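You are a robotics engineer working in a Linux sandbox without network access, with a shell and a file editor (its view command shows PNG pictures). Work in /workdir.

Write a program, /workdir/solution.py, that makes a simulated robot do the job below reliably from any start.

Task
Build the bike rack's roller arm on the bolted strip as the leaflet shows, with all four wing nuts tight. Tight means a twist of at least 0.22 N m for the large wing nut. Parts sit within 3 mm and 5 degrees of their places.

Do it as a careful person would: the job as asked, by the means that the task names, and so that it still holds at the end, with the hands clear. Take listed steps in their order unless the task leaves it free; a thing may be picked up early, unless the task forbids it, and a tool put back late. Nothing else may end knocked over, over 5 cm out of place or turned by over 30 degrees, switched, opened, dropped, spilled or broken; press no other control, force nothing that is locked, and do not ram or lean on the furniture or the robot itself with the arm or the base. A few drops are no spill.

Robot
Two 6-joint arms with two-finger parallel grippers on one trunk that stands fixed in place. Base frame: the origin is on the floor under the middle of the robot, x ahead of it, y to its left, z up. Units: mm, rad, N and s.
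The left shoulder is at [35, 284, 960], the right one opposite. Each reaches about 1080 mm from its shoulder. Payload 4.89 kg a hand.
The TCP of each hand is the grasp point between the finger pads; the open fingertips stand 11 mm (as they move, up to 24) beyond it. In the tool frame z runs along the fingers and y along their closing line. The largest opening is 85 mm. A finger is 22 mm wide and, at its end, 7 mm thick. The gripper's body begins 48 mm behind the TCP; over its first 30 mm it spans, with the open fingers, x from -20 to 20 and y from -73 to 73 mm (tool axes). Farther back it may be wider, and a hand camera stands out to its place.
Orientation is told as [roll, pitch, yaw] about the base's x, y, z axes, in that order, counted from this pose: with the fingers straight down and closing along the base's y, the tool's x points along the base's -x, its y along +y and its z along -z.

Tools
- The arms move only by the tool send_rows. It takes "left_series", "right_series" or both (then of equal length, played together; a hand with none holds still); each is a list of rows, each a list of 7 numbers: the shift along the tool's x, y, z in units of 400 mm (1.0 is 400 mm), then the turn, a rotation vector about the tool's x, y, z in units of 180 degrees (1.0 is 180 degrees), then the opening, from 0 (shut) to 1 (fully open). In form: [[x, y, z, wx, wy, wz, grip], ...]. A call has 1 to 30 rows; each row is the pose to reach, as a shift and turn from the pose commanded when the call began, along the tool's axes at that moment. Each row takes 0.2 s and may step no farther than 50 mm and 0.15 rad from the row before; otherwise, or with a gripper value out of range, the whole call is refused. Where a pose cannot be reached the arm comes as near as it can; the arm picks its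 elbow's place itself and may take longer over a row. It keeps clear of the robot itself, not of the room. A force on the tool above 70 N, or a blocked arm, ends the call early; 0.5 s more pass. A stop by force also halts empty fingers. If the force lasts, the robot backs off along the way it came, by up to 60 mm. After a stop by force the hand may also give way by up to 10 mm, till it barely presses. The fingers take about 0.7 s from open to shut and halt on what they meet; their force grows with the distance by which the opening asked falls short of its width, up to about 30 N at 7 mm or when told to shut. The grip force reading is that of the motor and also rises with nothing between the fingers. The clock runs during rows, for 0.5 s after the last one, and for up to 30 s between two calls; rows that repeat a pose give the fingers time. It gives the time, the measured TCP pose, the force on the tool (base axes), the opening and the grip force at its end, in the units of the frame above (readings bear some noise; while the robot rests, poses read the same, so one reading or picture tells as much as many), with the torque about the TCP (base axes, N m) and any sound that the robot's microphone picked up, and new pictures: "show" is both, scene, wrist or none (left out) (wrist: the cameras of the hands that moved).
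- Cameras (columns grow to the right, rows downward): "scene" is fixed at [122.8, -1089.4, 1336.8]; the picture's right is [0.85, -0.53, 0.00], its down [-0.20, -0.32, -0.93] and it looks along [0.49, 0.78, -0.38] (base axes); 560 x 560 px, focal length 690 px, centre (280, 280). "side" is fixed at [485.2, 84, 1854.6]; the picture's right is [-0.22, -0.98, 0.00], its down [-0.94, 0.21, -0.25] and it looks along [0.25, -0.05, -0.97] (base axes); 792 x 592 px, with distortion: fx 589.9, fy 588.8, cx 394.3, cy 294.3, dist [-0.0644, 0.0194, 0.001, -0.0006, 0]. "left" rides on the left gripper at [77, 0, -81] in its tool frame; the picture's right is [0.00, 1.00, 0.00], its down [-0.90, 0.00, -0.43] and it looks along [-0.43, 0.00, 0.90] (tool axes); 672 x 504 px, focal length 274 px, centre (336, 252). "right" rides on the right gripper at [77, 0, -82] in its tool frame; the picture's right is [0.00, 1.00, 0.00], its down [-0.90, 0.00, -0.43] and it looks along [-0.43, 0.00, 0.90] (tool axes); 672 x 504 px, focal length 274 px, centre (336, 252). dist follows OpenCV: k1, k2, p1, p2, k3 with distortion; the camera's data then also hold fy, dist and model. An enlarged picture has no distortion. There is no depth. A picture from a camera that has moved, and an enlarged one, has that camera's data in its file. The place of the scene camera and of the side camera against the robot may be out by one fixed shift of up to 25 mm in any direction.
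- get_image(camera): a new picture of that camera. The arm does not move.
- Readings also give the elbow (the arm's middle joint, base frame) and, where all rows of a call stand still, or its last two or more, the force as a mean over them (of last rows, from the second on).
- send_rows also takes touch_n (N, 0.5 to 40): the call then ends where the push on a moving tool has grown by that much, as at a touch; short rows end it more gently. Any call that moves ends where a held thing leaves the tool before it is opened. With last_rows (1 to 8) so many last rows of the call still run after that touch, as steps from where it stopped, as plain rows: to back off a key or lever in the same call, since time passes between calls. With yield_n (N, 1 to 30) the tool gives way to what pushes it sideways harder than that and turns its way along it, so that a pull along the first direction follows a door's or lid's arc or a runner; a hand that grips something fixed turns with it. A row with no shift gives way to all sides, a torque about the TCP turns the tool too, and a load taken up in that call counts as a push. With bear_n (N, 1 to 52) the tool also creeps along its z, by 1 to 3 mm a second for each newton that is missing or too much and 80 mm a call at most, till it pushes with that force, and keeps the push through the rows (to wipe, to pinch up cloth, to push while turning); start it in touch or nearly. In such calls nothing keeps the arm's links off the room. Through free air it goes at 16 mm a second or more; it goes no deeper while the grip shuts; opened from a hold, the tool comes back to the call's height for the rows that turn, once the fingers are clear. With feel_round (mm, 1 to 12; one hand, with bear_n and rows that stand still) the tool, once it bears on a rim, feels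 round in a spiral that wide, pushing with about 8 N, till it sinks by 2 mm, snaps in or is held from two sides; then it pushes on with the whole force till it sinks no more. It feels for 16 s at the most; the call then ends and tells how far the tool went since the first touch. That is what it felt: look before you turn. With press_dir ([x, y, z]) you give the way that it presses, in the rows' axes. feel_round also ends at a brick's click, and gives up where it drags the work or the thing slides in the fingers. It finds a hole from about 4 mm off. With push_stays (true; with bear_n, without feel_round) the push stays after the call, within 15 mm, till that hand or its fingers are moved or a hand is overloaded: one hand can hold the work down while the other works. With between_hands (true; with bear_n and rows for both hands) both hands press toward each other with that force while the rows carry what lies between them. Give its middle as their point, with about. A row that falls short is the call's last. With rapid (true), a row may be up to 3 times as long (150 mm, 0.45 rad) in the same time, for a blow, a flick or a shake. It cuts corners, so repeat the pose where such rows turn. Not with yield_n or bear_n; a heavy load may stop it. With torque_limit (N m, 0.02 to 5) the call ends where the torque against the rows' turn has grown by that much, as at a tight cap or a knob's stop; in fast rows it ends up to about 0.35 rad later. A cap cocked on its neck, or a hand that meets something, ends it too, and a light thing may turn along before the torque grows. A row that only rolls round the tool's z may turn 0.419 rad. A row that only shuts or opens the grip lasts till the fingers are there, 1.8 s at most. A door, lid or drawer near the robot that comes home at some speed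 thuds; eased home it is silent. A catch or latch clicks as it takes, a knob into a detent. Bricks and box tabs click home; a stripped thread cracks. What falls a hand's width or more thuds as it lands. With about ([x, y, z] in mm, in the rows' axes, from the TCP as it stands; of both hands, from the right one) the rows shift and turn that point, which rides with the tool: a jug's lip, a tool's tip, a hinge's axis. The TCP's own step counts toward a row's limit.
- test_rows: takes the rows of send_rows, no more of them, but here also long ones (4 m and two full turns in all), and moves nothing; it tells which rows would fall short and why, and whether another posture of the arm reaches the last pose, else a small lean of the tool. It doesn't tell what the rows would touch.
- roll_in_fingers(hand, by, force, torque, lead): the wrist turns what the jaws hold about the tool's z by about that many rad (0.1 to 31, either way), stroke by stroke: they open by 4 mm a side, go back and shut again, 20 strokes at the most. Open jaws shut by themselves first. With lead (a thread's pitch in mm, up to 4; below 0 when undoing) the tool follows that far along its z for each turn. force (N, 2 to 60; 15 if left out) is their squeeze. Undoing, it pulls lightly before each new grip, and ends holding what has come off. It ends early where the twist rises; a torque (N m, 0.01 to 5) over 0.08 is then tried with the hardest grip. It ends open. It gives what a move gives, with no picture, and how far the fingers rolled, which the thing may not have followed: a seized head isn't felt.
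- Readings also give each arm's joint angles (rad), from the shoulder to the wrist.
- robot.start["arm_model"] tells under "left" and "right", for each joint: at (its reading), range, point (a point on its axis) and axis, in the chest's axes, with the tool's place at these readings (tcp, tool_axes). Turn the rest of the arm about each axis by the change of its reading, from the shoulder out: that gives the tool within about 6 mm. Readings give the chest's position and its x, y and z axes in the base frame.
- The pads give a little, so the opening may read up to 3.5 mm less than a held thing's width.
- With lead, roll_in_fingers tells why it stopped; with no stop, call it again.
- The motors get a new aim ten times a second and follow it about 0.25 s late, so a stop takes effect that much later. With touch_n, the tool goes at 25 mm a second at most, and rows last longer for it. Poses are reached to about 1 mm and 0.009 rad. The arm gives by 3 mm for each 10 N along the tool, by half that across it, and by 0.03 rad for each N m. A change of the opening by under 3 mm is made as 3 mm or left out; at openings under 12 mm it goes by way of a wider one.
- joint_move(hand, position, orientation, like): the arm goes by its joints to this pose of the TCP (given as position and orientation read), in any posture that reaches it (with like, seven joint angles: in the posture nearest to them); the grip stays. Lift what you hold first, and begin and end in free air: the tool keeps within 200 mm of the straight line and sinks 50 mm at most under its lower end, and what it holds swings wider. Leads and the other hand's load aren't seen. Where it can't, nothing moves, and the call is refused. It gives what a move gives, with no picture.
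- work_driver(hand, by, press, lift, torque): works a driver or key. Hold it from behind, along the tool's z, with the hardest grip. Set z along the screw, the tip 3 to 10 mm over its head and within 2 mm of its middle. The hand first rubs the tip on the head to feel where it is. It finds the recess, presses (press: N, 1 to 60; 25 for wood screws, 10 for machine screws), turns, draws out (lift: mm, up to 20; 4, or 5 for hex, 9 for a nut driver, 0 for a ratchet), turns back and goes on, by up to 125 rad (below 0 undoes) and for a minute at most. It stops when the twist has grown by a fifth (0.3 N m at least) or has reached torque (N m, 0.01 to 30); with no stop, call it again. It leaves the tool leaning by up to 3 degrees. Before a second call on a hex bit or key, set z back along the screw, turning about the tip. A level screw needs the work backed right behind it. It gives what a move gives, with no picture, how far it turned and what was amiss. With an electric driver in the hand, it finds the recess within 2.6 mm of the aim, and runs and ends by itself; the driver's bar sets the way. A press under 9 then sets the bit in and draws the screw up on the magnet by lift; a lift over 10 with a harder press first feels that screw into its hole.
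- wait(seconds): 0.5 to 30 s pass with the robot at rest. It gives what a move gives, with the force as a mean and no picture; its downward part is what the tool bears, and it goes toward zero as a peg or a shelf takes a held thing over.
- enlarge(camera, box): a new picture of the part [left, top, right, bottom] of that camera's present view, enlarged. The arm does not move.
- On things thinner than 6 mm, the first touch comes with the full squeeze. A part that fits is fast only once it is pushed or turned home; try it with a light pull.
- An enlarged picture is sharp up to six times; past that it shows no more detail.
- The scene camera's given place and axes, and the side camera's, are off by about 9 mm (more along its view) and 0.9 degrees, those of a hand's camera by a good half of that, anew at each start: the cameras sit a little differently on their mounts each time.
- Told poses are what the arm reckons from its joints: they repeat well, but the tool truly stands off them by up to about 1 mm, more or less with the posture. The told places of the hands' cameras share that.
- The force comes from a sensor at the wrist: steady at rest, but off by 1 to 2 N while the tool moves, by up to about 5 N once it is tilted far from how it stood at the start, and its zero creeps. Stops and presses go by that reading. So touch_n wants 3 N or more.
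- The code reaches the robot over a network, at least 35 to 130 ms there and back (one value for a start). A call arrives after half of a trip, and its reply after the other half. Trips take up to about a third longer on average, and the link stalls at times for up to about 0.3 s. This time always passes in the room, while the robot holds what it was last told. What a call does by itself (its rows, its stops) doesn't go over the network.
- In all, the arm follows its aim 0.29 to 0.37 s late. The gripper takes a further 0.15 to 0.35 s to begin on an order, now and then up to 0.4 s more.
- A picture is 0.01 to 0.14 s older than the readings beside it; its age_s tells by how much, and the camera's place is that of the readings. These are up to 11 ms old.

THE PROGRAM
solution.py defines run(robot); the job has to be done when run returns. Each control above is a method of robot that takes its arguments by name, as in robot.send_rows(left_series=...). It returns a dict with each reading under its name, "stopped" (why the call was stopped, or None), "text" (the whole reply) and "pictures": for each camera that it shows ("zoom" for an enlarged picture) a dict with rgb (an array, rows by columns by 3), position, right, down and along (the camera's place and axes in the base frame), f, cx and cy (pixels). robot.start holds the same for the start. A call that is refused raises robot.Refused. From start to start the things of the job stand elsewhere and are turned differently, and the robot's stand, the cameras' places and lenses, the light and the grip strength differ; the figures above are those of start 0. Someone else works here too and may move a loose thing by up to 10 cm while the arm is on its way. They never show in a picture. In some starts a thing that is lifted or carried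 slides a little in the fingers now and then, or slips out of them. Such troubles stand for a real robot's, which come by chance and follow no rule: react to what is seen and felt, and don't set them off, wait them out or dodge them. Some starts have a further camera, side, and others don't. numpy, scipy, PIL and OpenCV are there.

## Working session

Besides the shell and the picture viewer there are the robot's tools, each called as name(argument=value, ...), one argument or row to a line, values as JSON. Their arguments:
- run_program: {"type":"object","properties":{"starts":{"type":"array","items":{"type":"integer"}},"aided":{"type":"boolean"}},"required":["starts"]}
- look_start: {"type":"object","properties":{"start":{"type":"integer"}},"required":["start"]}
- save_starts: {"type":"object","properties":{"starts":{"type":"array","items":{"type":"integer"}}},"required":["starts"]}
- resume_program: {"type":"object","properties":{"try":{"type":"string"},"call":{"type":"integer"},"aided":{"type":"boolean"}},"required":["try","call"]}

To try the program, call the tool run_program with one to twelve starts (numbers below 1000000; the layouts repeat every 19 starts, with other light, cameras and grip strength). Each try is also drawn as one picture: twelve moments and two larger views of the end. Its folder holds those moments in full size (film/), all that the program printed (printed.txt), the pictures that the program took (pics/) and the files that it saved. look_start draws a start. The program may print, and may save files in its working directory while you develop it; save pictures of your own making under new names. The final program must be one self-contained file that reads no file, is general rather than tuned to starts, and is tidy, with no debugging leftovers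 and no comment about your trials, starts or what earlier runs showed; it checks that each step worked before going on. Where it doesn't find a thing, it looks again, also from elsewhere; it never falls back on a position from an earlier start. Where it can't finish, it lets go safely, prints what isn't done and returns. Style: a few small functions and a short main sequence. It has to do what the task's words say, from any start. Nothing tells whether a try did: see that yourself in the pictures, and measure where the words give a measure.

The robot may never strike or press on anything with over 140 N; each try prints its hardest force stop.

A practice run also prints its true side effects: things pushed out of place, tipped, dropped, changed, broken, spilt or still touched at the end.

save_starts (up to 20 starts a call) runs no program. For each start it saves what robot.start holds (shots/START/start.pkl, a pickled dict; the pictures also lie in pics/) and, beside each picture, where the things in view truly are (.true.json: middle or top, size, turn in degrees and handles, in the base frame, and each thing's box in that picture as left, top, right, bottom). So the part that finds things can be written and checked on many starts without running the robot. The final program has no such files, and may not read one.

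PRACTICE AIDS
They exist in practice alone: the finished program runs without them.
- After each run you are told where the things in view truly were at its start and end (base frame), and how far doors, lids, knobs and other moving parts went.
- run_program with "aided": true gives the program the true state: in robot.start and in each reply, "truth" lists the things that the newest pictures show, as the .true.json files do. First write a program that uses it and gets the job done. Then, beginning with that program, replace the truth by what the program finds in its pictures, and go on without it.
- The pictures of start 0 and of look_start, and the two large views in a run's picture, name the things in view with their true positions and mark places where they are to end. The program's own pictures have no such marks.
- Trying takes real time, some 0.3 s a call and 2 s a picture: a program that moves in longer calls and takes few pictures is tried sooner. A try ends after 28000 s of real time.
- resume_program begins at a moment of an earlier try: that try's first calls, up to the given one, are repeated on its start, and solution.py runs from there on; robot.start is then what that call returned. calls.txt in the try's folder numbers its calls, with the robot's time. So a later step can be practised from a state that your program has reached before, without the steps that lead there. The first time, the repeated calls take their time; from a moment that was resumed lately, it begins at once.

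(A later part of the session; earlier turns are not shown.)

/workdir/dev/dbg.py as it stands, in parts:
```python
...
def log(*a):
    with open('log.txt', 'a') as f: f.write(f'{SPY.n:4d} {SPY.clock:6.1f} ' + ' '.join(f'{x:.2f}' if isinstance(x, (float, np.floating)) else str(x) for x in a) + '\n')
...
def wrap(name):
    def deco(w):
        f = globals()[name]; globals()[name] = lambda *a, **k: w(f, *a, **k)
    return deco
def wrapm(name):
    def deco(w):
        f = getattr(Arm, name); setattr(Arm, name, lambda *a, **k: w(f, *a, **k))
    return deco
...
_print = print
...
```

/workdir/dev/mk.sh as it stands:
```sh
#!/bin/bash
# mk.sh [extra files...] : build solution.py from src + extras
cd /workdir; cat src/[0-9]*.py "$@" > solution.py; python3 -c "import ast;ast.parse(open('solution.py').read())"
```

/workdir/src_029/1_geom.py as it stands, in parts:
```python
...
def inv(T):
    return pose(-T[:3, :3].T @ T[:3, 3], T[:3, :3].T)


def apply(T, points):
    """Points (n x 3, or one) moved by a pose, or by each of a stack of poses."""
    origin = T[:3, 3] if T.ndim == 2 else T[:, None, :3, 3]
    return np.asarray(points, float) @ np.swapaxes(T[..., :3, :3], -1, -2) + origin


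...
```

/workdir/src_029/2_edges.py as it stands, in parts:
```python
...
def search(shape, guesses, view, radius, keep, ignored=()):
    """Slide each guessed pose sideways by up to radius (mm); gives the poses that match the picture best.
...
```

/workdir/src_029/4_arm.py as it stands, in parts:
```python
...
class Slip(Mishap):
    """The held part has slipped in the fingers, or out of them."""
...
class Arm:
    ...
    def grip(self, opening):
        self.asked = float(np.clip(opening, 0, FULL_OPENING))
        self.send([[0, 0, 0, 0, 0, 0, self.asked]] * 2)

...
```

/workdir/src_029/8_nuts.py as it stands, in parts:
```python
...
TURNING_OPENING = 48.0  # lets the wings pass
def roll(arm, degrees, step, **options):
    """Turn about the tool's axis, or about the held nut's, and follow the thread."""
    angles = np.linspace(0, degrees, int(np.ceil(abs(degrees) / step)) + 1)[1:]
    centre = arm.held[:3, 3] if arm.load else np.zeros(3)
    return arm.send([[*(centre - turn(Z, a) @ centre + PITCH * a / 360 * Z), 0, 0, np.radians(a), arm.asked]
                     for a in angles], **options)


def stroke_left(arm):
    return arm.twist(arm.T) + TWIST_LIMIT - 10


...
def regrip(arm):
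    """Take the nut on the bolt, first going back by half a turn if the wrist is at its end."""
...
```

```bash
cd /workdir; cat dev/v5.py; grep -hE "inward|stock|pick " runs/030_start8016/log.txt runs/030_start8012/log.txt runs/030_start9004/log.txt runs/030_start9000/log.txt | cut -c1-150
```

```text
# v5.py folder:call ... wide views with loose parts drawn
exec(open('dev/rp.py').read())
ims=[]
for a in sys.argv[1:]:
    f,c=a.split(':'); folder='runs/'+f; S=states(folder); c=int(c)
    st=[s for s in S if s['call']==c and s['tag'] in('stock','odd')][-1]
    nxt=S[[id(s) for s in S].index(id(st))+1]
    b=restore(nxt,None); b0=restore(st,None); arm=min(b0.arms,key=lambda a:norm((a.T@a.eye-st['view'])[:3,3]))
    v=wide(folder,c,st['view'],arm)
    im=draw(v,[(p.shape,p.T) for p in b.loose]); im=cv2.resize(im,(800,600),interpolation=cv2.INTER_AREA); ims.append(label(im,a))
sheet(ims,2 if len(ims)>1 else 1)
  14   17.6 stock 6.0s lacks ['spacer', 'nut'] clutter 1 co0.90 fo0.73 wa0.60 wa0.60 wa0.60 wa0.60 ro0.93/9 ro0.84 fl0.64 fl0.61 fl0.77/8 fl0.68
  14   17.6 stock 35.1s lacks ['nut'] clutter 11 co0.92 fo0.73 wa0.90 wa0.90 wa0.85 wa0.81 ro0.93/9 ro0.84 fl0.64 fl0.61 fl0.77/8 fl0.68 nu0.64 nu0.67
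  14   17.6 pick nut right cost 300 tilt 45 twist 53 open 26 grasp 5 relay
  23   64.8   inward nut [-199.5 -113.4   -1.7] [ 0.   0.  20.2] [59.5  0.1 26.2]
  29   71.6 stock 7.1s lacks [] clutter 10 co0.92 fo0.73 wa0.90 wa0.90 wa0.85 wa0.81 ro0.63 ro0.84 fl0.75/15 fl0.61 fl0.77/8 fl0.68 nu0.69 nu0.70 sp0.
  29   71.6 pick flange left cost 106 tilt 1 twist 126 open 64 grasp 2 relay
  33   93.2 pick flange right cost 94 tilt 0 twist 1 open 64 grasp 0 relay
  42  116.6   inward flange [-167.6   43.5    4.2] [0.  0.  8.4] [27.6  0.  14.4]
  48  122.2 stock 0.7s lacks [] clutter 10 co0.92 fo0.84 wa0.90 wa0.90 wa0.85 wa0.81 ro0.71 ro0.84 fl0.61 fl0.76 fl0.68 nu0.69 nu0.70 sp0.86 sp0.83 sp
  48  122.2 pick nut right cost 157 tilt 0 twist 132 open 54 grasp pinch40 relay
  51  131.6 pick nut right cost 175 tilt 14 twist 127 open 54 grasp pinch40L relay
  60  147.7   inward nut [-162.3 -314.4    7.9] [0.  0.  9.7] [22.3  0.  15.7]
  66  156.1 stock 5.0s lacks ['nut'] clutter 9 co0.92 fo0.84 wa0.90 wa0.90 wa0.85 wa0.81 ro0.71 ro0.84 fl0.61 fl0.76 fl0.68 nu0.73 sp0.86 sp0.88 sp0.9
  14   16.5 stock 13.4s lacks ['spacer', 'nut'] clutter 1 co0.83 fo0.76 wa0.60 wa0.60 wa0.60 wa0.60 ro0.71 ro0.94/9 fl0.71/29 fl0.62 fl0.66 fl0.58
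  14   16.5 stock 21.1s lacks [] clutter 12 co0.92 fo0.76 wa0.91 wa0.90 wa0.87 wa0.81 ro0.71 ro0.94/9 fl0.71/29 fl0.62 fl0.66 fl0.58 nu0.68 nu0.65 nu0
  14   16.5 pick nut left cost 401 tilt 12 twist 48 open 46 grasp pinch40L relay
  25   70.0   inward nut [-194.3  -83.1   -0.7] [ 0.   0.  21.1] [54.3  0.1 27.1]
  31   75.2 stock 6.8s lacks ['nut'] clutter 10 co0.92 fo0.76 wa0.91 wa0.90 wa0.87 wa0.81 ro0.71 ro0.60 fl0.72/29 fl0.71/14 fl0.66 fl0.58 nu0.68 nu0.6
  31   75.2 pick flange left cost 95 tilt 1 twist 15 open 64 grasp 4 relay
  38   96.7   inward flange [-187.   157.3    4. ] [ 0.   0.  20.1] [47.   0.1 26.1]
  44  101.9 stock 0.6s lacks ['flange'] clutter 11 co0.92 fo0.84 wa0.91 wa0.90 wa0.87 wa0.81 ro0.71 ro0.68 fl0.71/14 fl0.73 fl0.75 nu0.68 nu0.65 nu0.8
  44  101.9 pick flange left cost 74 tilt 1 twist -7 open 64 grasp 0 relay
  54  117.5 stock 0.5s lacks ['flange'] clutter 11 co0.92 fo0.87 wa0.91 wa0.90 wa0.87 wa0.81 ro0.71 ro0.72 fl0.71/14 fl0.75 nu0.68 nu0.65 nu0.80 sp0.8
  14   17.6 stock 5.8s lacks ['spacer', 'nut'] clutter 0 co0.89 fo0.81 wa0.60 wa0.60 wa0.60 wa0.60 ro0.85 ro0.82 fl0.71 fl0.62 fl0.72 fl0.67
  14   17.6 stock 23.8s lacks [] clutter 10 co0.93 fo0.81 wa0.90 wa0.91 wa0.85 wa0.78 ro0.85 ro0.82 fl0.71 fl0.62 fl0.72 fl0.67 nu0.71 nu0.65 sp0.89 s
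  14   17.6 pick nut right cost 303 tilt 45 twist 52 open 26 grasp 5 relay
  29   71.3 stock 1.3s lacks ['nut'] clutter 11 co0.93 fo0.81 wa0.90 wa0.91 wa0.85 wa0.78 ro0.85 ro0.82 fl0.75/15 fl0.62 fl0.72 fl0.67 nu0.71 nu0.69 s
  29   71.3 pick flange left cost 106 tilt 3 twist 105 open 64 grasp 2 relay
  33   87.0 pick flange left cost 94 tilt 0 twist -1 open 64 grasp 0 relay
  46  109.8 stock 1.4s lacks ['nut'] clutter 11 co0.93 fo0.84 wa0.90 wa0.91 wa0.85 wa0.78 ro0.85 ro0.82 fl0.74 fl0.79 fl0.76 nu0.71 nu0.69 sp0.89 sp0.
  46  109.8 pick nut right cost 193 tilt 14 twist 126 open 54 grasp pinch40L relay
  63  147.1 stock 10.1s lacks ['nut'] clutter 11 co0.93 fo0.84 wa0.90 wa0.91 wa0.85 wa0.79 ro0.85 ro0.82 fl0.74 fl0.79 fl0.76 nu0.73 sp0.89 sp0.88 sp0
  14   18.3 stock 6.6s lacks ['spacer', 'nut'] clutter 0 co0.91 fo0.75 wa0.60 wa0.60 wa0.60 wa0.60 ro0.88 ro0.67 fl0.72/29 fl0.67 fl0.68 fl0.64
  14   18.3 stock 19.6s lacks [] clutter 9 co0.92 fo0.75 wa0.92 wa0.90 wa0.89 wa0.83 ro0.88 ro0.67 fl0.72/29 fl0.67 fl0.68 fl0.64 nu0.71 nu0.66 nu0.82
  14   18.3 pick nut left cost 328 tilt 50 twist -42 open 26 grasp 11 relay
  30   79.1 stock 1.4s lacks ['nut'] clutter 10 co0.92 fo0.75 wa0.92 wa0.90 wa0.89 wa0.83 ro0.88 ro0.75 fl0.72/29 fl0.67 fl0.68 fl0.64 nu0.71 nu0.66 n
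  30   79.1 pick flange left cost 95 tilt 1 twist 17 open 64 grasp 4 relay
  43  102.1 stock 0.5s lacks ['flange', 'nut'] clutter 10 co0.92 fo0.84 wa0.92 wa0.90 wa0.89 wa0.83 ro0.88 ro0.75 fl0.72 fl0.68 fl0.77 nu0.71 nu0.66 n
  43  102.1 pick flange left cost 74 tilt 1 twist -6 open 64 grasp 0 relay
  55  122.2 stock 1.2s lacks ['flange', 'nut'] clutter 10 co0.92 fo0.87 wa0.92 wa0.90 wa0.89 wa0.83 ro0.88 ro0.75 fl0.68 fl0.77 nu0.71 nu0.66 nu0.82 s
```

```bash
cd /workdir && grep -n "def sheet" -A6 dev/off.py | head -10; OMP_NUM_THREADS=1 timeout 200 python3 dev/v5.py 030_start9004:29 030_start9000:30
```

```text
23:def sheet(ims,cols,out='tmp/s1.png'):
24-    ims=list(ims)
25-    while len(ims)%cols: ims.append(np.zeros_like(ims[0]))
26-    cv2.imwrite(out,np.vstack([np.hstack(ims[i:i+cols]) for i in range(0,len(ims),cols)]))
27-def label(im,t,y=14):
28-    cv2.putText(im,t,(3,y),0,0.45,(0,0,0),3); cv2.putText(im,t,(3,y),0,0.45,(0,255,255),1); return im
29-COVER={0:(920,-15),1:(870,-165),2:(820,-165),3:(820,-65),4:(920,-15),5:(770,-65),6:(770,-65),7:(920,-15),8:(920,35),9:(820,-115),10:(970,-15),11:(870,-15),12:(870,-65),13:(820,-15),14:(920,-165),15:(820,-15),16:(920,-115),17:(920,-165),18:(870,-115)}
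```

View /workdir/tmp/s1.png

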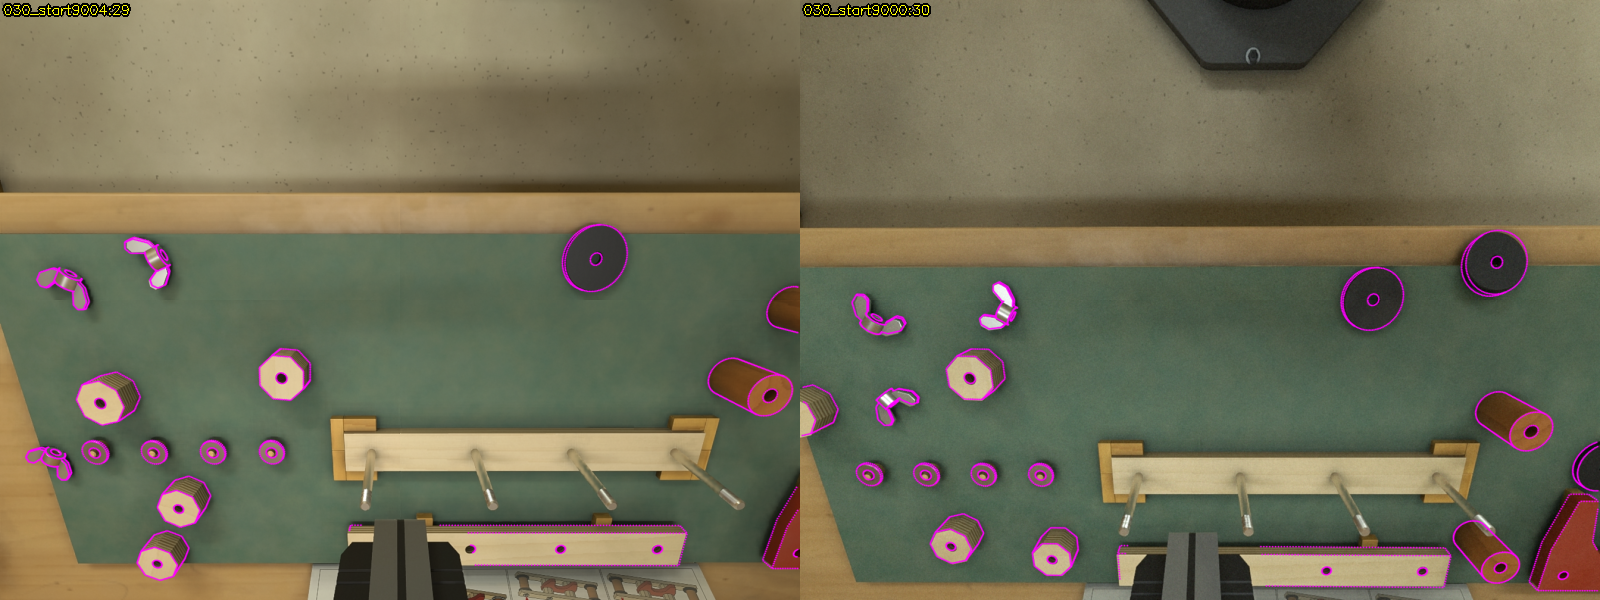

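```bash
cd /workdir && cat > dev/x8.py <<'EOF'


# ================= drop test (dev): open the fingers in the first seconds of a carry, small parts only
import re
_n = int(re.search(r'start(\d+)', os.getcwd()).group(1)); RNG = np.random.default_rng(_n); ARMED = [False]; DROPS = [0]; CAP = 2300
@wrap('fill')
def _(f, b, seat):
    DROPS[0] = 0
    try: f(b, seat)
    except Mishap as e:
        log('PRINT FAILED', e); raise
@wrap('pick')
def _(f, b, plan):
    ARMED[0] = False; r = f(b, plan)
    if r and RNG.random() < dict(fork=0, cover=0, flange=0.35, roller=0.55, spacer=0.45, washer=0.25, nut=0.4)[plan.part.kind] * 0.4 ** DROPS[0]:
        ARMED[0] = int(RNG.integers(2, 16))
    return r
@wrapm('send')
def _(f, arm, rows, **k):
    if ARMED[0] and arm.load and not k and len(rows) >= 3:
        rows = np.array(rows, float); n = min(ARMED[0], len(rows) - 2); ARMED[0] = False; DROPS[0] += 1
        rows[n:, 6] = min(85, arm.grasp.width + 10); lost, arm.load = arm.load, None
        f(arm, rows[:n + 4]); lost.T = arm.T @ arm.held
        log('PRINT DROP', lost.kind, 'row', n, apply(inv(BENCH.frame), lost.centre).round()); raise Slip('dropped')
    return f(arm, rows, **k)
def run_down(arm):
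    for _ in range(2): regrip(arm); roll(arm, stroke_left(arm), 22.5)
    arm.grip(TURNING_OPENING)
def try_nut(*a): return True
def print(*a):
    log('PRINT', *a)
    if 'Trying' not in a[0]: _print(*a)
EOF
bash dev/mk.sh dev/dbg.py dev/x8.py; cp -r src src_031; python3 -c "
print([next(n for n in range(7000,7019) if n%19==l) for l in (17,13,7,9,12,4,14,10,6,2,16,11)])"
```

```text
[7009, 7005, 7018, 7001, 7004, 7015, 7006, 7002, 7017, 7013, 7008, 7003]
```

run_program(
  starts=[7009,7005,7018,7001,7004,7015,7006,7002,7017,7013,7008,7003],
)

```text
start 7009: the program ran to its end; ended at 1181 s after 535 calls; force stops 0; side effects: arm nut3 is still touched; picture: runs/031_start7009/film.png
truly, at the start (base frame, mm): tyre flange middle [869.0, 271.0, 756.0], turned -74.0 degrees; tyre flange middle [692.0, 223.0, 756.0], turned 44.0 degrees; oiled roller middle [692.0, 52.0, 782.0], turned -27.0 degrees; tyre flange middle [668.0, 145.0, 756.0], turned -169.0 degrees; tyre flange middle [653.0, -121.0, 756.0], turned -159.0 degrees; oiled roller middle [752.0, 17.0, 782.0], turned 99.0 degrees; short spacer middle [745.0, -380.0, 767.0], turned -4.0 degrees; short spacer middle [934.0, -523.0, 767.0], turned -26.0 degrees; short spacer middle [767.0, -538.0, 767.0], turned 103.0 degrees; short spacer middle [871.0, -490.0, 767.0], turned 63.0 degrees; tyre fork middle [892.0, 165.0, 771.0], turned -90.0 degrees; cover strip middle [920.0, -165.0, 771.0], turned -90.0 degrees; wide washer middle [820.0, -400.0, 765.0], turned -90.0 degrees; wide washer middle [820.0, -455.0, 765.0], turned -90.0 degrees; wide washer middle [820.0, -510.0, 765.0], turned -90.0 degrees; wide washer middle [820.0, -565.0, 765.0], turned -90.0 degrees
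truly, at the end (base frame, mm): tyre flange middle [820.0, -306.0, 839.0], turned -32.0 degrees; tyre flange middle [821.0, -24.0, 839.0], turned 10.0 degrees; oiled roller middle [821.0, -23.0, 805.0], turned -33.0 degrees; tyre flange middle [820.0, -306.0, 771.0], turned 150.0 degrees; tyre flange middle [821.0, -24.0, 771.0], turned -155.0 degrees; oiled roller middle [821.0, -307.0, 805.0], turned 89.0 degrees; short spacer middle [820.0, -121.0, 782.0], turned 2.0 degrees; short spacer middle [821.0, -120.0, 828.0], turned 0.0 degrees; short spacer middle [820.0, -211.0, 828.0], turned 135.0 degrees; short spacer middle [820.0, -210.0, 782.0], turned 88.0 degrees; tyre fork middle [787.0, -165.0, 805.0], turned -90.0 degrees; cover strip middle [821.0, -165.0, 851.0], turned -90.0 degrees; wide washer middle [821.0, -23.0, 860.0], turned -167.0 degrees; wide washer middle [820.0, -120.0, 860.0], turned 3.0 degrees; wide washer middle [821.0, -210.0, 860.0], turned -72.0 degrees; wide washer middle [820.0, -307.0, 860.0], turned -72.0 degrees
Not done: no nut could be put on. Still to do: nut, nut.

start 7005: the program ran to its end; ended at 1856 s after 831 calls; force stops 0; side effects: none; picture: runs/031_start7005/film.png
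truly, at the start (base frame, mm): tyre flange middle [561.0, 48.0, 756.0], turned 111.0 degrees; tyre flange middle [714.0, 289.0, 756.0], turned 75.0 degrees; oiled roller middle [659.0, 175.0, 782.0], turned 126.0 degrees; tyre flange middle [556.0, 321.0, 756.0], turned 33.0 degrees; tyre flange middle [533.0, 143.0, 755.0], turned -171.0 degrees; oiled roller middle [794.0, 182.0, 782.0], turned 4.0 degrees; short spacer middle [805.0, -245.0, 767.0], turned -90.0 degrees; short spacer middle [622.0, -293.0, 767.0], turned 178.0 degrees; short spacer middle [790.0, -343.0, 767.0], turned -76.0 degrees; short spacer middle [656.0, -456.0, 767.0], turned -77.0 degrees; tyre fork middle [792.0, 315.0, 771.0], turned -90.0 degrees; cover strip middle [820.0, -15.0, 771.0], turned -90.0 degrees; wide washer middle [720.0, -250.0, 765.0], turned -90.0 degrees; wide washer middle [720.0, -305.0, 765.0], turned -90.0 degrees; wide washer middle [720.0, -360.0, 765.0], turned -90.0 degrees; wide washer middle [720.0, -415.0, 765.0], turned -90.0 degrees
truly, at the end (base frame, mm): tyre flange middle [720.0, 127.0, 771.0], turned 106.0 degrees; tyre flange middle [720.0, 127.0, 839.0], turned 142.0 degrees; oiled roller middle [720.0, -157.0, 805.0], turned 96.0 degrees; tyre flange middle [720.0, -157.0, 771.0], turned 8.0 degrees; tyre flange middle [720.0, -156.0, 839.0], turned 160.0 degrees; oiled roller middle [721.0, 126.0, 805.0], turned 48.0 degrees; short spacer middle [720.0, -59.0, 828.0], turned 180.0 degrees; short spacer middle [720.0, 30.0, 782.0], turned -135.0 degrees; short spacer middle [720.0, -60.0, 782.0], turned -91.0 degrees; short spacer middle [720.0, 30.0, 828.0], turned 0.0 degrees; tyre fork middle [688.0, -15.0, 805.0], turned -90.0 degrees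; cover strip middle [720.0, -15.0, 851.0], turned -90.0 degrees; wide washer middle [720.0, 127.0, 860.0], turned -143.0 degrees; wide washer middle [720.0, -156.0, 860.0], turned -13.0 degrees; wide washer middle [720.0, 31.0, 860.0], turned -80.0 degrees; wide washer middle [720.0, -60.0, 860.0], turned -74.0 degrees
The roller arm is built and its wing nuts are tight.

start 7018: the program ran to its end; ended at 1242 s after 549 calls; force stops 0; side effects: none; picture: runs/031_start7018/film.png
truly, at the start (base frame, mm): tyre flange middle [693.0, 453.0, 753.0], turned -172.0 degrees; tyre flange middle [809.0, 374.0, 756.0], turned -73.0 degrees; oiled roller middle [876.0, 198.0, 782.0], turned 96.0 degrees; tyre flange middle [765.0, 289.0, 756.0], turned -46.0 degrees; tyre flange middle [676.0, 104.0, 756.0], turned -136.0 degrees; oiled roller middle [694.0, 222.0, 782.0], turned -145.0 degrees; short spacer middle [905.0, -245.0, 767.0], turned -90.0 degrees; short spacer middle [894.0, -370.0, 767.0], turned -113.0 degrees; short spacer middle [752.0, -313.0, 767.0], turned -88.0 degrees; short spacer middle [932.0, -307.0, 767.0], turned 52.0 degrees; tyre fork middle [892.0, 315.0, 771.0], turned -90.0 degrees; cover strip middle [920.0, -15.0, 771.0], turned -90.0 degrees; wide washer middle [820.0, -250.0, 765.0], turned -90.0 degrees; wide washer middle [820.0, -305.0, 765.0], turned -90.0 degrees; wide washer middle [820.0, -360.0, 765.0], turned -90.0 degrees; wide washer middle [820.0, -415.0, 765.0], turned -90.0 degrees
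truly, at the end (base frame, mm): tyre flange middle [821.0, -156.0, 839.0], turned 90.0 degrees; tyre flange middle [821.0, 127.0, 839.0], turned -101.0 degrees; oiled roller middle [821.0, -156.0, 805.0], turned 157.0 degrees; tyre flange middle [821.0, -156.0, 771.0], turned 91.0 degrees; tyre flange middle [821.0, 127.0, 771.0], turned -137.0 degrees; oiled roller middle [821.0, 127.0, 805.0], turned -163.0 degrees; short spacer middle [821.0, 30.0, 828.0], turned -135.0 degrees; short spacer middle [821.0, -60.0, 782.0], turned -91.0 degrees; short spacer middle [821.0, 31.0, 782.0], turned -90.0 degrees; short spacer middle [821.0, -59.0, 828.0], turned 0.0 degrees; tyre fork middle [788.0, -15.0, 805.0], turned -90.0 degrees; cover strip middle [821.0, -14.0, 851.0], turned -90.0 degrees; wide washer middle [821.0, 126.0, 860.0], turned -104.0 degrees; wide washer middle [821.0, 30.0, 860.0], turned -76.0 degrees; wide washer middle [820.0, -60.0, 860.0], turned -59.0 degrees; wide washer middle [820.0, -156.0, 860.0], turned -93.0 degrees
The roller arm is built and its wing nuts are tight.

start 7001: the program ran to its end; ended at 1551 s after 670 calls; force stops 0; side effects: none; picture: runs/031_start7001/film.png
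truly, at the start (base frame, mm): tyre flange middle [586.0, 315.0, 756.0], turned -100.0 degrees; tyre flange middle [699.0, 316.0, 756.0], turned -99.0 degrees; oiled roller middle [602.0, 43.0, 782.0], turned -103.0 degrees; tyre flange middle [555.0, -50.0, 756.0], turned 126.0 degrees; tyre flange middle [538.0, 37.0, 756.0], turned -81.0 degrees; oiled roller middle [766.0, 98.0, 782.0], turned 153.0 degrees; short spacer middle [522.0, -290.0, 763.0], turned 7.0 degrees; short spacer middle [559.0, -470.0, 767.0], turned -12.0 degrees; short spacer middle [841.0, -421.0, 767.0], turned -69.0 degrees; short spacer middle [852.0, -515.0, 767.0], turned 155.0 degrees; tyre fork middle [792.0, 215.0, 771.0], turned -90.0 degrees; cover strip middle [820.0, -115.0, 771.0], turned -90.0 degrees; wide washer middle [720.0, -350.0, 765.0], turned -90.0 degrees; wide washer middle [720.0, -405.0, 765.0], turned -90.0 degrees; wide washer middle [720.0, -460.0, 765.0], turned -90.0 degrees; wide washer middle [720.0, -515.0, 765.0], turned -90.0 degrees
truly, at the end (base frame, mm): tyre flange middle [720.0, -256.0, 839.0], turned -136.0 degrees; tyre flange middle [720.0, 27.0, 839.0], turned -115.0 degrees; oiled roller middle [721.0, -256.0, 805.0], turned -144.0 degrees; tyre flange middle [720.0, 27.0, 771.0], turned 143.0 degrees; tyre flange middle [720.0, -256.0, 771.0], turned -107.0 degrees; oiled roller middle [720.0, 27.0, 805.0], turned 156.0 degrees; short spacer middle [720.0, -160.0, 828.0], turned 46.0 degrees; short spacer middle [720.0, -161.0, 782.0], turned 0.0 degrees; short spacer middle [720.0, -70.0, 782.0], turned -45.0 degrees; short spacer middle [720.0, -70.0, 828.0], turned -180.0 degrees; tyre fork middle [688.0, -114.0, 805.0], turned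 -90.0 degrees; cover strip middle [721.0, -115.0, 851.0], turned -90.0 degrees; wide washer middle [720.0, 27.0, 860.0], turned -129.0 degrees; wide washer middle [720.0, -70.0, 860.0], turned -92.0 degrees; wide washer middle [720.0, -256.0, 860.0], turned -86.0 degrees; wide washer middle [720.0, -160.0, 860.0], turned -12.0 degrees
The roller arm is built and its wing nuts are tight.

start 7004: the program ran to its end; ended at 1584 s after 710 calls; force stops 0; side effects: none; picture: runs/031_start7004/film.png
truly, at the start (base frame, mm): tyre flange middle [589.0, 382.0, 756.0], turned -146.0 degrees; tyre flange middle [759.0, 380.0, 756.0], turned 89.0 degrees; oiled roller middle [665.0, 150.0, 782.0], turned 88.0 degrees; tyre flange middle [634.0, 230.0, 756.0], turned 29.0 degrees; tyre flange middle [744.0, 301.0, 756.0], turned 18.0 degrees; oiled roller middle [713.0, 37.0, 782.0], turned 156.0 degrees; short spacer middle [599.0, -489.0, 767.0], turned -71.0 degrees; short spacer middle [855.0, -419.0, 767.0], turned -90.0 degrees; short spacer middle [660.0, -463.0, 767.0], turned -18.0 degrees; short spacer middle [875.0, -502.0, 767.0], turned 77.0 degrees; tyre fork middle [842.0, 265.0, 771.0], turned -90.0 degrees; cover strip middle [870.0, -65.0, 771.0], turned -90.0 degrees; wide washer middle [770.0, -300.0, 765.0], turned -90.0 degrees; wide washer middle [770.0, -355.0, 765.0], turned -90.0 degrees; wide washer middle [770.0, -410.0, 765.0], turned -90.0 degrees; wide washer middle [770.0, -465.0, 765.0], turned -90.0 degrees
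truly, at the end (base frame, mm): tyre flange middle [770.0, -206.0, 839.0], turned -41.0 degrees; tyre flange middle [770.0, 77.0, 839.0], turned 75.0 degrees; oiled roller middle [772.0, 77.0, 805.0], turned 97.0 degrees; tyre flange middle [771.0, 77.0, 771.0], turned 28.0 degrees; tyre flange middle [770.0, -206.0, 771.0], turned 92.0 degrees; oiled roller middle [771.0, -207.0, 805.0], turned -175.0 degrees; short spacer middle [771.0, -109.0, 828.0], turned -45.0 degrees; short spacer middle [770.0, -20.0, 782.0], turned -91.0 degrees; short spacer middle [771.0, -110.0, 782.0], turned 0.0 degrees; short spacer middle [770.0, -20.0, 828.0], turned 90.0 degrees; tyre fork middle [738.0, -64.0, 805.0], turned -90.0 degrees; cover strip middle [771.0, -65.0, 851.0], turned -90.0 degrees; wide washer middle [771.0, 77.0, 860.0], turned -144.0 degrees; wide washer middle [770.0, -19.0, 860.0], turned -93.0 degrees; wide washer middle [770.0, -206.0, 860.0], turned -44.0 degrees; wide washer middle [770.0, -109.0, 860.0], turned -92.0 degrees
The roller arm is built and its wing nuts are tight.

start 7015: the program ran to its end; ended at 1190 s after 537 calls; force stops 0; side effects: arm nut1 is still touched; picture: runs/031_start7015/film.png
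truly, at the start (base frame, mm): tyre flange middle [826.0, 315.0, 756.0], turned 22.0 degrees; tyre flange middle [737.0, 245.0, 756.0], turned -170.0 degrees; oiled roller middle [689.0, 67.0, 782.0], turned -70.0 degrees; tyre flange middle [636.0, 315.0, 756.0], turned 28.0 degrees; tyre flange middle [891.0, 412.0, 756.0], turned -43.0 degrees; oiled roller middle [719.0, 175.0, 782.0], turned 27.0 degrees; short spacer middle [623.0, -137.0, 763.0], turned -142.0 degrees; short spacer middle [905.0, -369.0, 767.0], turned -90.0 degrees; short spacer middle [929.0, -283.0, 767.0], turned -31.0 degrees; short spacer middle [909.0, -463.0, 767.0], turned 136.0 degrees; tyre fork middle [892.0, 315.0, 771.0], turned -90.0 degrees; cover strip middle [920.0, -15.0, 771.0], turned -90.0 degrees; wide washer middle [820.0, -250.0, 765.0], turned -90.0 degrees; wide washer middle [820.0, -305.0, 765.0], turned -90.0 degrees; wide washer middle [820.0, -360.0, 765.0], turned -90.0 degrees; wide washer middle [820.0, -415.0, 765.0], turned -90.0 degrees
truly, at the end (base frame, mm): tyre flange middle [820.0, 126.0, 839.0], turned -79.0 degrees; tyre flange middle [821.0, 126.0, 771.0], turned 151.0 degrees; oiled roller middle [821.0, -158.0, 805.0], turned 176.0 degrees; tyre flange middle [821.0, -157.0, 771.0], turned -43.0 degrees; tyre flange middle [820.0, -157.0, 839.0], turned 135.0 degrees; oiled roller middle [820.0, 126.0, 805.0], turned 20.0 degrees; short spacer middle [820.0, 29.0, 828.0], turned -45.0 degrees; short spacer middle [820.0, 30.0, 782.0], turned -89.0 degrees; short spacer middle [821.0, -60.0, 828.0], turned 90.0 degrees; short spacer middle [820.0, -61.0, 782.0], turned 135.0 degrees; tyre fork middle [788.0, -15.0, 805.0], turned -90.0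 degrees; cover strip middle [821.0, -16.0, 851.0], turned 90.0 degrees; wide washer middle [821.0, 125.0, 860.0], turned -170.0 degrees; wide washer middle [820.0, 30.0, 860.0], turned -73.0 degrees; wide washer middle [820.0, -60.0, 860.0], turned -14.0 degrees; wide washer middle [820.0, -157.0, 860.0], turned -88.0 degrees
Not done: no nut could be put on. Still to do: nut, nut.

start 7006: the program ran to its end; ended at 1418 s after 656 calls; force stops 0; side effects: arm nut0 is still touched; picture: runs/031_start7006/film.png
truly, at the start (base frame, mm): tyre flange middle [630.0, 303.0, 752.0], turned -70.0 degrees; tyre flange middle [724.0, 260.0, 756.0], turned -173.0 degrees; oiled roller middle [760.0, -86.0, 782.0], turned 53.0 degrees; tyre flange middle [654.0, -50.0, 756.0], turned 175.0 degrees; tyre flange middle [810.0, 131.0, 756.0], turned 89.0 degrees; oiled roller middle [717.0, 62.0, 782.0], turned -5.0 degrees; short spacer middle [968.0, -448.0, 763.0], turned -11.0 degrees; short spacer middle [800.0, -617.0, 767.0], turned -80.0 degrees; short spacer middle [905.0, -457.0, 767.0], turned -90.0 degrees; short spacer middle [869.0, -572.0, 767.0], turned -11.0 degrees; tyre fork middle [892.0, 165.0, 771.0], turned -90.0 degrees; cover strip middle [920.0, -165.0, 771.0], turned -90.0 degrees; wide washer middle [820.0, -400.0, 765.0], turned -90.0 degrees; wide washer middle [820.0, -455.0, 765.0], turned -90.0 degrees; wide washer middle [820.0, -510.0, 765.0], turned -90.0 degrees; wide washer middle [820.0, -565.0, 765.0], turned -90.0 degrees
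truly, at the end (base frame, mm): tyre flange middle [820.0, -307.0, 839.0], turned -75.0 degrees; tyre flange middle [821.0, -307.0, 771.0], turned -137.0 degrees; oiled roller middle [820.0, -307.0, 805.0], turned 5.0 degrees; tyre flange middle [820.0, -23.0, 771.0], turned 171.0 degrees; tyre flange middle [820.0, -24.0, 839.0], turned -121.0 degrees; oiled roller middle [821.0, -23.0, 805.0], turned -22.0 degrees; short spacer middle [819.0, -210.0, 828.0], turned 0.0 degrees; short spacer middle [820.0, -121.0, 828.0], turned -45.0 degrees; short spacer middle [820.0, -120.0, 782.0], turned -1.0 degrees; short spacer middle [820.0, -210.0, 782.0], turned 0.0 degrees; tyre fork middle [788.0, -165.0, 805.0], turned -90.0 degrees; cover strip middle [821.0, -166.0, 851.0], turned -90.0 degrees; wide washer middle [820.0, -24.0, 860.0], turned -165.0 degrees; wide washer middle [820.0, -120.0, 860.0], turned -49.0 degrees; wide washer middle [820.0, -210.0, 860.0], turned -47.0 degrees; wide washer middle [820.0, -307.0, 860.0], turned -57.0 degrees
Not done: no nut could be put on. Still to do: nut.

start 7002: the program ran to its end; ended at 1898 s after 804 calls; force stops 0; side effects: arm nut0 is still touched; picture: runs/031_start7002/film.png
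truly, at the start (base frame, mm): tyre flange middle [751.0, 414.0, 756.0], turned -117.0 degrees; tyre flange middle [920.0, 433.0, 756.0], turned 150.0 degrees; oiled roller middle [795.0, 64.0, 782.0], turned 36.0 degrees; tyre flange middle [706.0, 310.0, 756.0], turned 18.0 degrees; tyre flange middle [838.0, 292.0, 756.0], turned 25.0 degrees; oiled roller middle [737.0, 185.0, 782.0], turned -96.0 degrees; short spacer middle [918.0, -246.0, 767.0], turned -108.0 degrees; short spacer middle [918.0, -366.0, 767.0], turned -17.0 degrees; short spacer middle [992.0, -293.0, 767.0], turned -78.0 degrees; short spacer middle [955.0, -431.0, 767.0], turned -90.0 degrees; tyre fork middle [942.0, 315.0, 771.0], turned -90.0 degrees; cover strip middle [970.0, -15.0, 771.0], turned -90.0 degrees; wide washer middle [870.0, -250.0, 765.0], turned -90.0 degrees; wide washer middle [870.0, -305.0, 765.0], turned -90.0 degrees; wide washer middle [870.0, -360.0, 765.0], turned -90.0 degrees; wide washer middle [870.0, -415.0, 765.0], turned -90.0 degrees
truly, at the end (base frame, mm): tyre flange middle [870.0, -156.0, 839.0], turned -6.0 degrees; tyre flange middle [869.0, 127.0, 839.0], turned 121.0 degrees; oiled roller middle [870.0, 127.0, 805.0], turned -35.0 degrees; tyre flange middle [869.0, -156.0, 771.0], turned 88.0 degrees; tyre flange middle [869.0, 127.0, 771.0], turned 10.0 degrees; oiled roller middle [870.0, -156.0, 805.0], turned 134.0 degrees; short spacer middle [870.0, -59.0, 828.0], turned 0.0 degrees; short spacer middle [870.0, 31.0, 828.0], turned 45.0 degrees; short spacer middle [869.0, 30.0, 782.0], turned -134.0 degrees; short spacer middle [869.0, -59.0, 782.0], turned -92.0 degrees; tyre fork middle [837.0, -15.0, 805.0], turned -90.0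 degrees; cover strip middle [869.0, -14.0, 851.0], turned -90.0 degrees; wide washer middle [869.0, 127.0, 860.0], turned -179.0 degrees; wide washer middle [869.0, -156.0, 860.0], turned -172.0 degrees; wide washer middle [869.0, 30.0, 860.0], turned 100.0 degrees; wide washer middle [869.0, -60.0, 860.0], turned -122.0 degrees
Not done: no nut could be put on. Still to do: nut, nut.

start 7017: the program ran to its end; ended at 727 s after 205 calls; force stops 0; side effects: none; picture: runs/031_start7017/film.png
truly, at the start (base frame, mm): tyre flange middle [614.0, 268.0, 756.0], turned 29.0 degrees; tyre flange middle [490.0, 370.0, 756.0], turned 34.0 degrees; oiled roller middle [602.0, 45.0, 782.0], turned 135.0 degrees; tyre flange middle [738.0, 386.0, 756.0], turned -147.0 degrees; tyre flange middle [491.0, 243.0, 756.0], turned 53.0 degrees; oiled roller middle [546.0, 100.0, 782.0], turned -90.0 degrees; short spacer middle [557.0, -253.0, 767.0], turned 151.0 degrees; short spacer middle [755.0, -419.0, 767.0], turned -90.0 degrees; short spacer middle [755.0, -357.0, 767.0], turned -90.0 degrees; short spacer middle [747.0, -511.0, 767.0], turned 85.0 degrees; tyre fork middle [742.0, 265.0, 771.0], turned -90.0 degrees; cover strip middle [770.0, -65.0, 771.0], turned -90.0 degrees; wide washer middle [670.0, -300.0, 765.0], turned -90.0 degrees; wide washer middle [670.0, -355.0, 765.0], turned -90.0 degrees; wide washer middle [670.0, -410.0, 765.0], turned -90.0 degrees; wide washer middle [670.0, -465.0, 765.0], turned -90.0 degrees
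truly, at the end (base frame, mm): tyre flange middle [670.0, 76.0, 771.0], turned 15.0 degrees; tyre flange middle [490.0, 370.0, 756.0], turned 34.0 degrees; oiled roller middle [602.0, 45.0, 782.0], turned 135.0 degrees; tyre flange middle [738.0, 386.0, 756.0], turned -147.0 degrees; tyre flange middle [602.0, 58.0, 816.0], turned 30.0 degrees; oiled roller middle [546.0, 100.0, 782.0], turned -90.0 degrees; short spacer middle [557.0, -253.0, 767.0], turned 151.0 degrees; short spacer middle [755.0, -419.0, 767.0], turned -90.0 degrees; short spacer middle [755.0, -357.0, 767.0], turned -90.0 degrees; short spacer middle [747.0, -511.0, 767.0], turned 85.0 degrees; tyre fork middle [742.0, 265.0, 771.0], turned -90.0 degrees; cover strip middle [770.0, -65.0, 771.0], turned -90.0 degrees; wide washer middle [670.0, -300.0, 765.0], turned -90.0 degrees; wide washer middle [670.0, -355.0, 765.0], turned -90.0 degrees; wide washer middle [670.0, -410.0, 765.0], turned -90.0 degrees; wide washer middle [670.0, -465.0, 765.0], turned -90.0 degrees
Not done: no flange could be put on. Still to do: flange, roller, roller, flange, flange, spacer, spacer, fork, spacer, spacer, cover, washer, washer, washer, washer, nut, nut, nut, nut.

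start 7013: the program ran to its end; ended at 1193 s after 577 calls; force stops 0; side effects: none; picture: runs/031_start7013/film.png
truly, at the start (base frame, mm): tyre flange middle [564.0, 284.0, 756.0], turned 64.0 degrees; tyre flange middle [664.0, 276.0, 756.0], turned -15.0 degrees; oiled roller middle [658.0, -83.0, 782.0], turned 68.0 degrees; tyre flange middle [547.0, 197.0, 756.0], turned -13.0 degrees; tyre flange middle [705.0, 202.0, 756.0], turned -74.0 degrees; oiled roller middle [639.0, -23.0, 782.0], turned -133.0 degrees; short spacer middle [541.0, -434.0, 767.0], turned 159.0 degrees; short spacer middle [796.0, -592.0, 767.0], turned 105.0 degrees; short spacer middle [805.0, -457.0, 767.0], turned -90.0 degrees; short spacer middle [661.0, -449.0, 767.0], turned 173.0 degrees; tyre fork middle [792.0, 165.0, 771.0], turned -90.0 degrees; cover strip middle [820.0, -165.0, 771.0], turned -90.0 degrees; wide washer middle [720.0, -400.0, 765.0], turned -90.0 degrees; wide washer middle [720.0, -455.0, 765.0], turned -90.0 degrees; wide washer middle [720.0, -510.0, 765.0], turned -90.0 degrees; wide washer middle [720.0, -565.0, 765.0], turned -90.0 degrees
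truly, at the end (base frame, mm): tyre flange middle [721.0, -307.0, 839.0], turned 35.0 degrees; tyre flange middle [721.0, -23.0, 839.0], turned -35.0 degrees; oiled roller middle [721.0, -306.0, 805.0], turned 46.0 degrees; tyre flange middle [721.0, -306.0, 771.0], turned -49.0 degrees; tyre flange middle [720.0, -24.0, 771.0], turned -91.0 degrees; oiled roller middle [721.0, -23.0, 805.0], turned -166.0 degrees; short spacer middle [720.0, -209.0, 828.0], turned -90.0 degrees; short spacer middle [721.0, -120.0, 828.0], turned 135.0 degrees; short spacer middle [721.0, -210.0, 782.0], turned 2.0 degrees; short spacer middle [721.0, -121.0, 782.0], turned 178.0 degrees; tyre fork middle [688.0, -165.0, 805.0], turned -90.0 degrees; cover strip middle [721.0, -166.0, 851.0], turned -90.0 degrees; wide washer middle [720.0, -24.0, 860.0], turned -180.0 degrees; wide washer middle [720.0, -120.0, 860.0], turned -81.0 degrees; wide washer middle [721.0, -210.0, 860.0], turned -72.0 degrees; wide washer middle [721.0, -307.0, 860.0], turned -93.0 degrees
The roller arm is built and its wing nuts are tight.

start 7008: the program ran to its end; ended at 1838 s after 835 calls; force stops 0; side effects: none; picture: runs/031_start7008/film.png
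truly, at the start (base frame, mm): tyre flange middle [854.0, 329.0, 756.0], turned 53.0 degrees; tyre flange middle [699.0, 336.0, 756.0], turned -33.0 degrees; oiled roller middle [688.0, 63.0, 782.0], turned 136.0 degrees; tyre flange middle [680.0, 171.0, 756.0], turned 94.0 degrees; tyre flange middle [790.0, 172.0, 756.0], turned -109.0 degrees; oiled roller middle [729.0, 3.0, 782.0], turned -81.0 degrees; short spacer middle [672.0, -333.0, 767.0], turned 115.0 degrees; short spacer middle [905.0, -469.0, 767.0], turned -90.0 degrees; short spacer middle [871.0, -366.0, 767.0], turned 65.0 degrees; short spacer middle [770.0, -563.0, 767.0], turned 42.0 degrees; tyre fork middle [892.0, 215.0, 771.0], turned -90.0 degrees; cover strip middle [920.0, -115.0, 771.0], turned -90.0 degrees; wide washer middle [820.0, -350.0, 765.0], turned -90.0 degrees; wide washer middle [820.0, -405.0, 765.0], turned -90.0 degrees; wide washer middle [820.0, -460.0, 765.0], turned -90.0 degrees; wide washer middle [820.0, -515.0, 765.0], turned -90.0 degrees
truly, at the end (base frame, mm): tyre flange middle [820.0, 27.0, 839.0], turned 36.0 degrees; tyre flange middle [820.0, -256.0, 839.0], turned 77.0 degrees; oiled roller middle [820.0, 27.0, 805.0], turned 129.0 degrees; tyre flange middle [820.0, -257.0, 771.0], turned 139.0 degrees; tyre flange middle [820.0, 27.0, 771.0], turned -107.0 degrees; oiled roller middle [821.0, -256.0, 805.0], turned -66.0 degrees; short spacer middle [821.0, -70.0, 782.0], turned 134.0 degrees; short spacer middle [821.0, -70.0, 828.0], turned 180.0 degrees; short spacer middle [820.0, -159.0, 828.0], turned 90.0 degrees; short spacer middle [821.0, -160.0, 782.0], turned 45.0 degrees; tyre fork middle [788.0, -115.0, 805.0], turned -90.0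 degrees; cover strip middle [821.0, -115.0, 851.0], turned -90.0 degrees; wide washer middle [820.0, 26.0, 860.0], turned -130.0 degrees; wide washer middle [820.0, -256.0, 860.0], turned 80.0 degrees; wide washer middle [821.0, -70.0, 860.0], turned -74.0 degrees; wide washer middle [821.0, -159.0, 860.0], turned -107.0 degrees
The roller arm is built and its wing nuts are tight.

start 7003: the program ran to its end; ended at 839 s after 373 calls; force stops 0; side effects: none; picture: runs/031_start7003/film.png
truly, at the start (base frame, mm): tyre flange middle [613.0, 221.0, 756.0], turned 168.0 degrees; tyre flange middle [730.0, 447.0, 756.0], turned -114.0 degrees; oiled roller middle [640.0, 87.0, 782.0], turned -87.0 degrees; tyre flange middle [603.0, 434.0, 756.0], turned -169.0 degrees; tyre flange middle [702.0, 338.0, 756.0], turned 145.0 degrees; oiled roller middle [792.0, 210.0, 782.0], turned 47.0 degrees; short spacer middle [652.0, -153.0, 767.0], turned -172.0 degrees; short spacer middle [701.0, -387.0, 767.0], turned 3.0 degrees; short spacer middle [828.0, -391.0, 767.0], turned 21.0 degrees; short spacer middle [837.0, -453.0, 767.0], turned 150.0 degrees; tyre fork middle [842.0, 315.0, 771.0], turned -90.0 degrees; cover strip middle [870.0, -15.0, 771.0], turned -90.0 degrees; wide washer middle [770.0, -250.0, 765.0], turned -90.0 degrees; wide washer middle [770.0, -305.0, 765.0], turned -90.0 degrees; wide washer middle [770.0, -360.0, 765.0], turned -90.0 degrees; wide washer middle [770.0, -415.0, 765.0], turned -90.0 degrees
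truly, at the end (base frame, mm): tyre flange middle [770.0, 127.0, 771.0], turned 161.0 degrees; tyre flange middle [770.0, -157.0, 839.0], turned 63.0 degrees; oiled roller middle [770.0, -157.0, 805.0], turned 177.0 degrees; tyre flange middle [770.0, 127.0, 839.0], turned 159.0 degrees; tyre flange middle [770.0, -156.0, 771.0], turned -115.0 degrees; oiled roller middle [770.0, 126.0, 805.0], turned 41.0 degrees; short spacer middle [702.0, -79.0, 776.0], turned -41.0 degrees; short spacer middle [771.0, 31.0, 782.0], turned 45.0 degrees; short spacer middle [770.0, -60.0, 782.0], turned 90.0 degrees; short spacer middle [771.0, 30.0, 828.0], turned -136.0 degrees; tyre fork middle [737.0, -14.0, 805.0], turned -91.0 degrees; cover strip middle [870.0, -15.0, 771.0], turned -90.0 degrees; wide washer middle [770.0, -250.0, 765.0], turned -90.0 degrees; wide washer middle [770.0, -305.0, 765.0], turned -90.0 degrees; wide washer middle [770.0, -360.0, 765.0], turned -90.0 degrees; wide washer middle [770.0, -415.0, 765.0], turned -90.0 degrees
Not done: no spacer could be put on. Still to do: spacer, cover, washer, washer, washer, washer, nut, nut, nut, nut.
```

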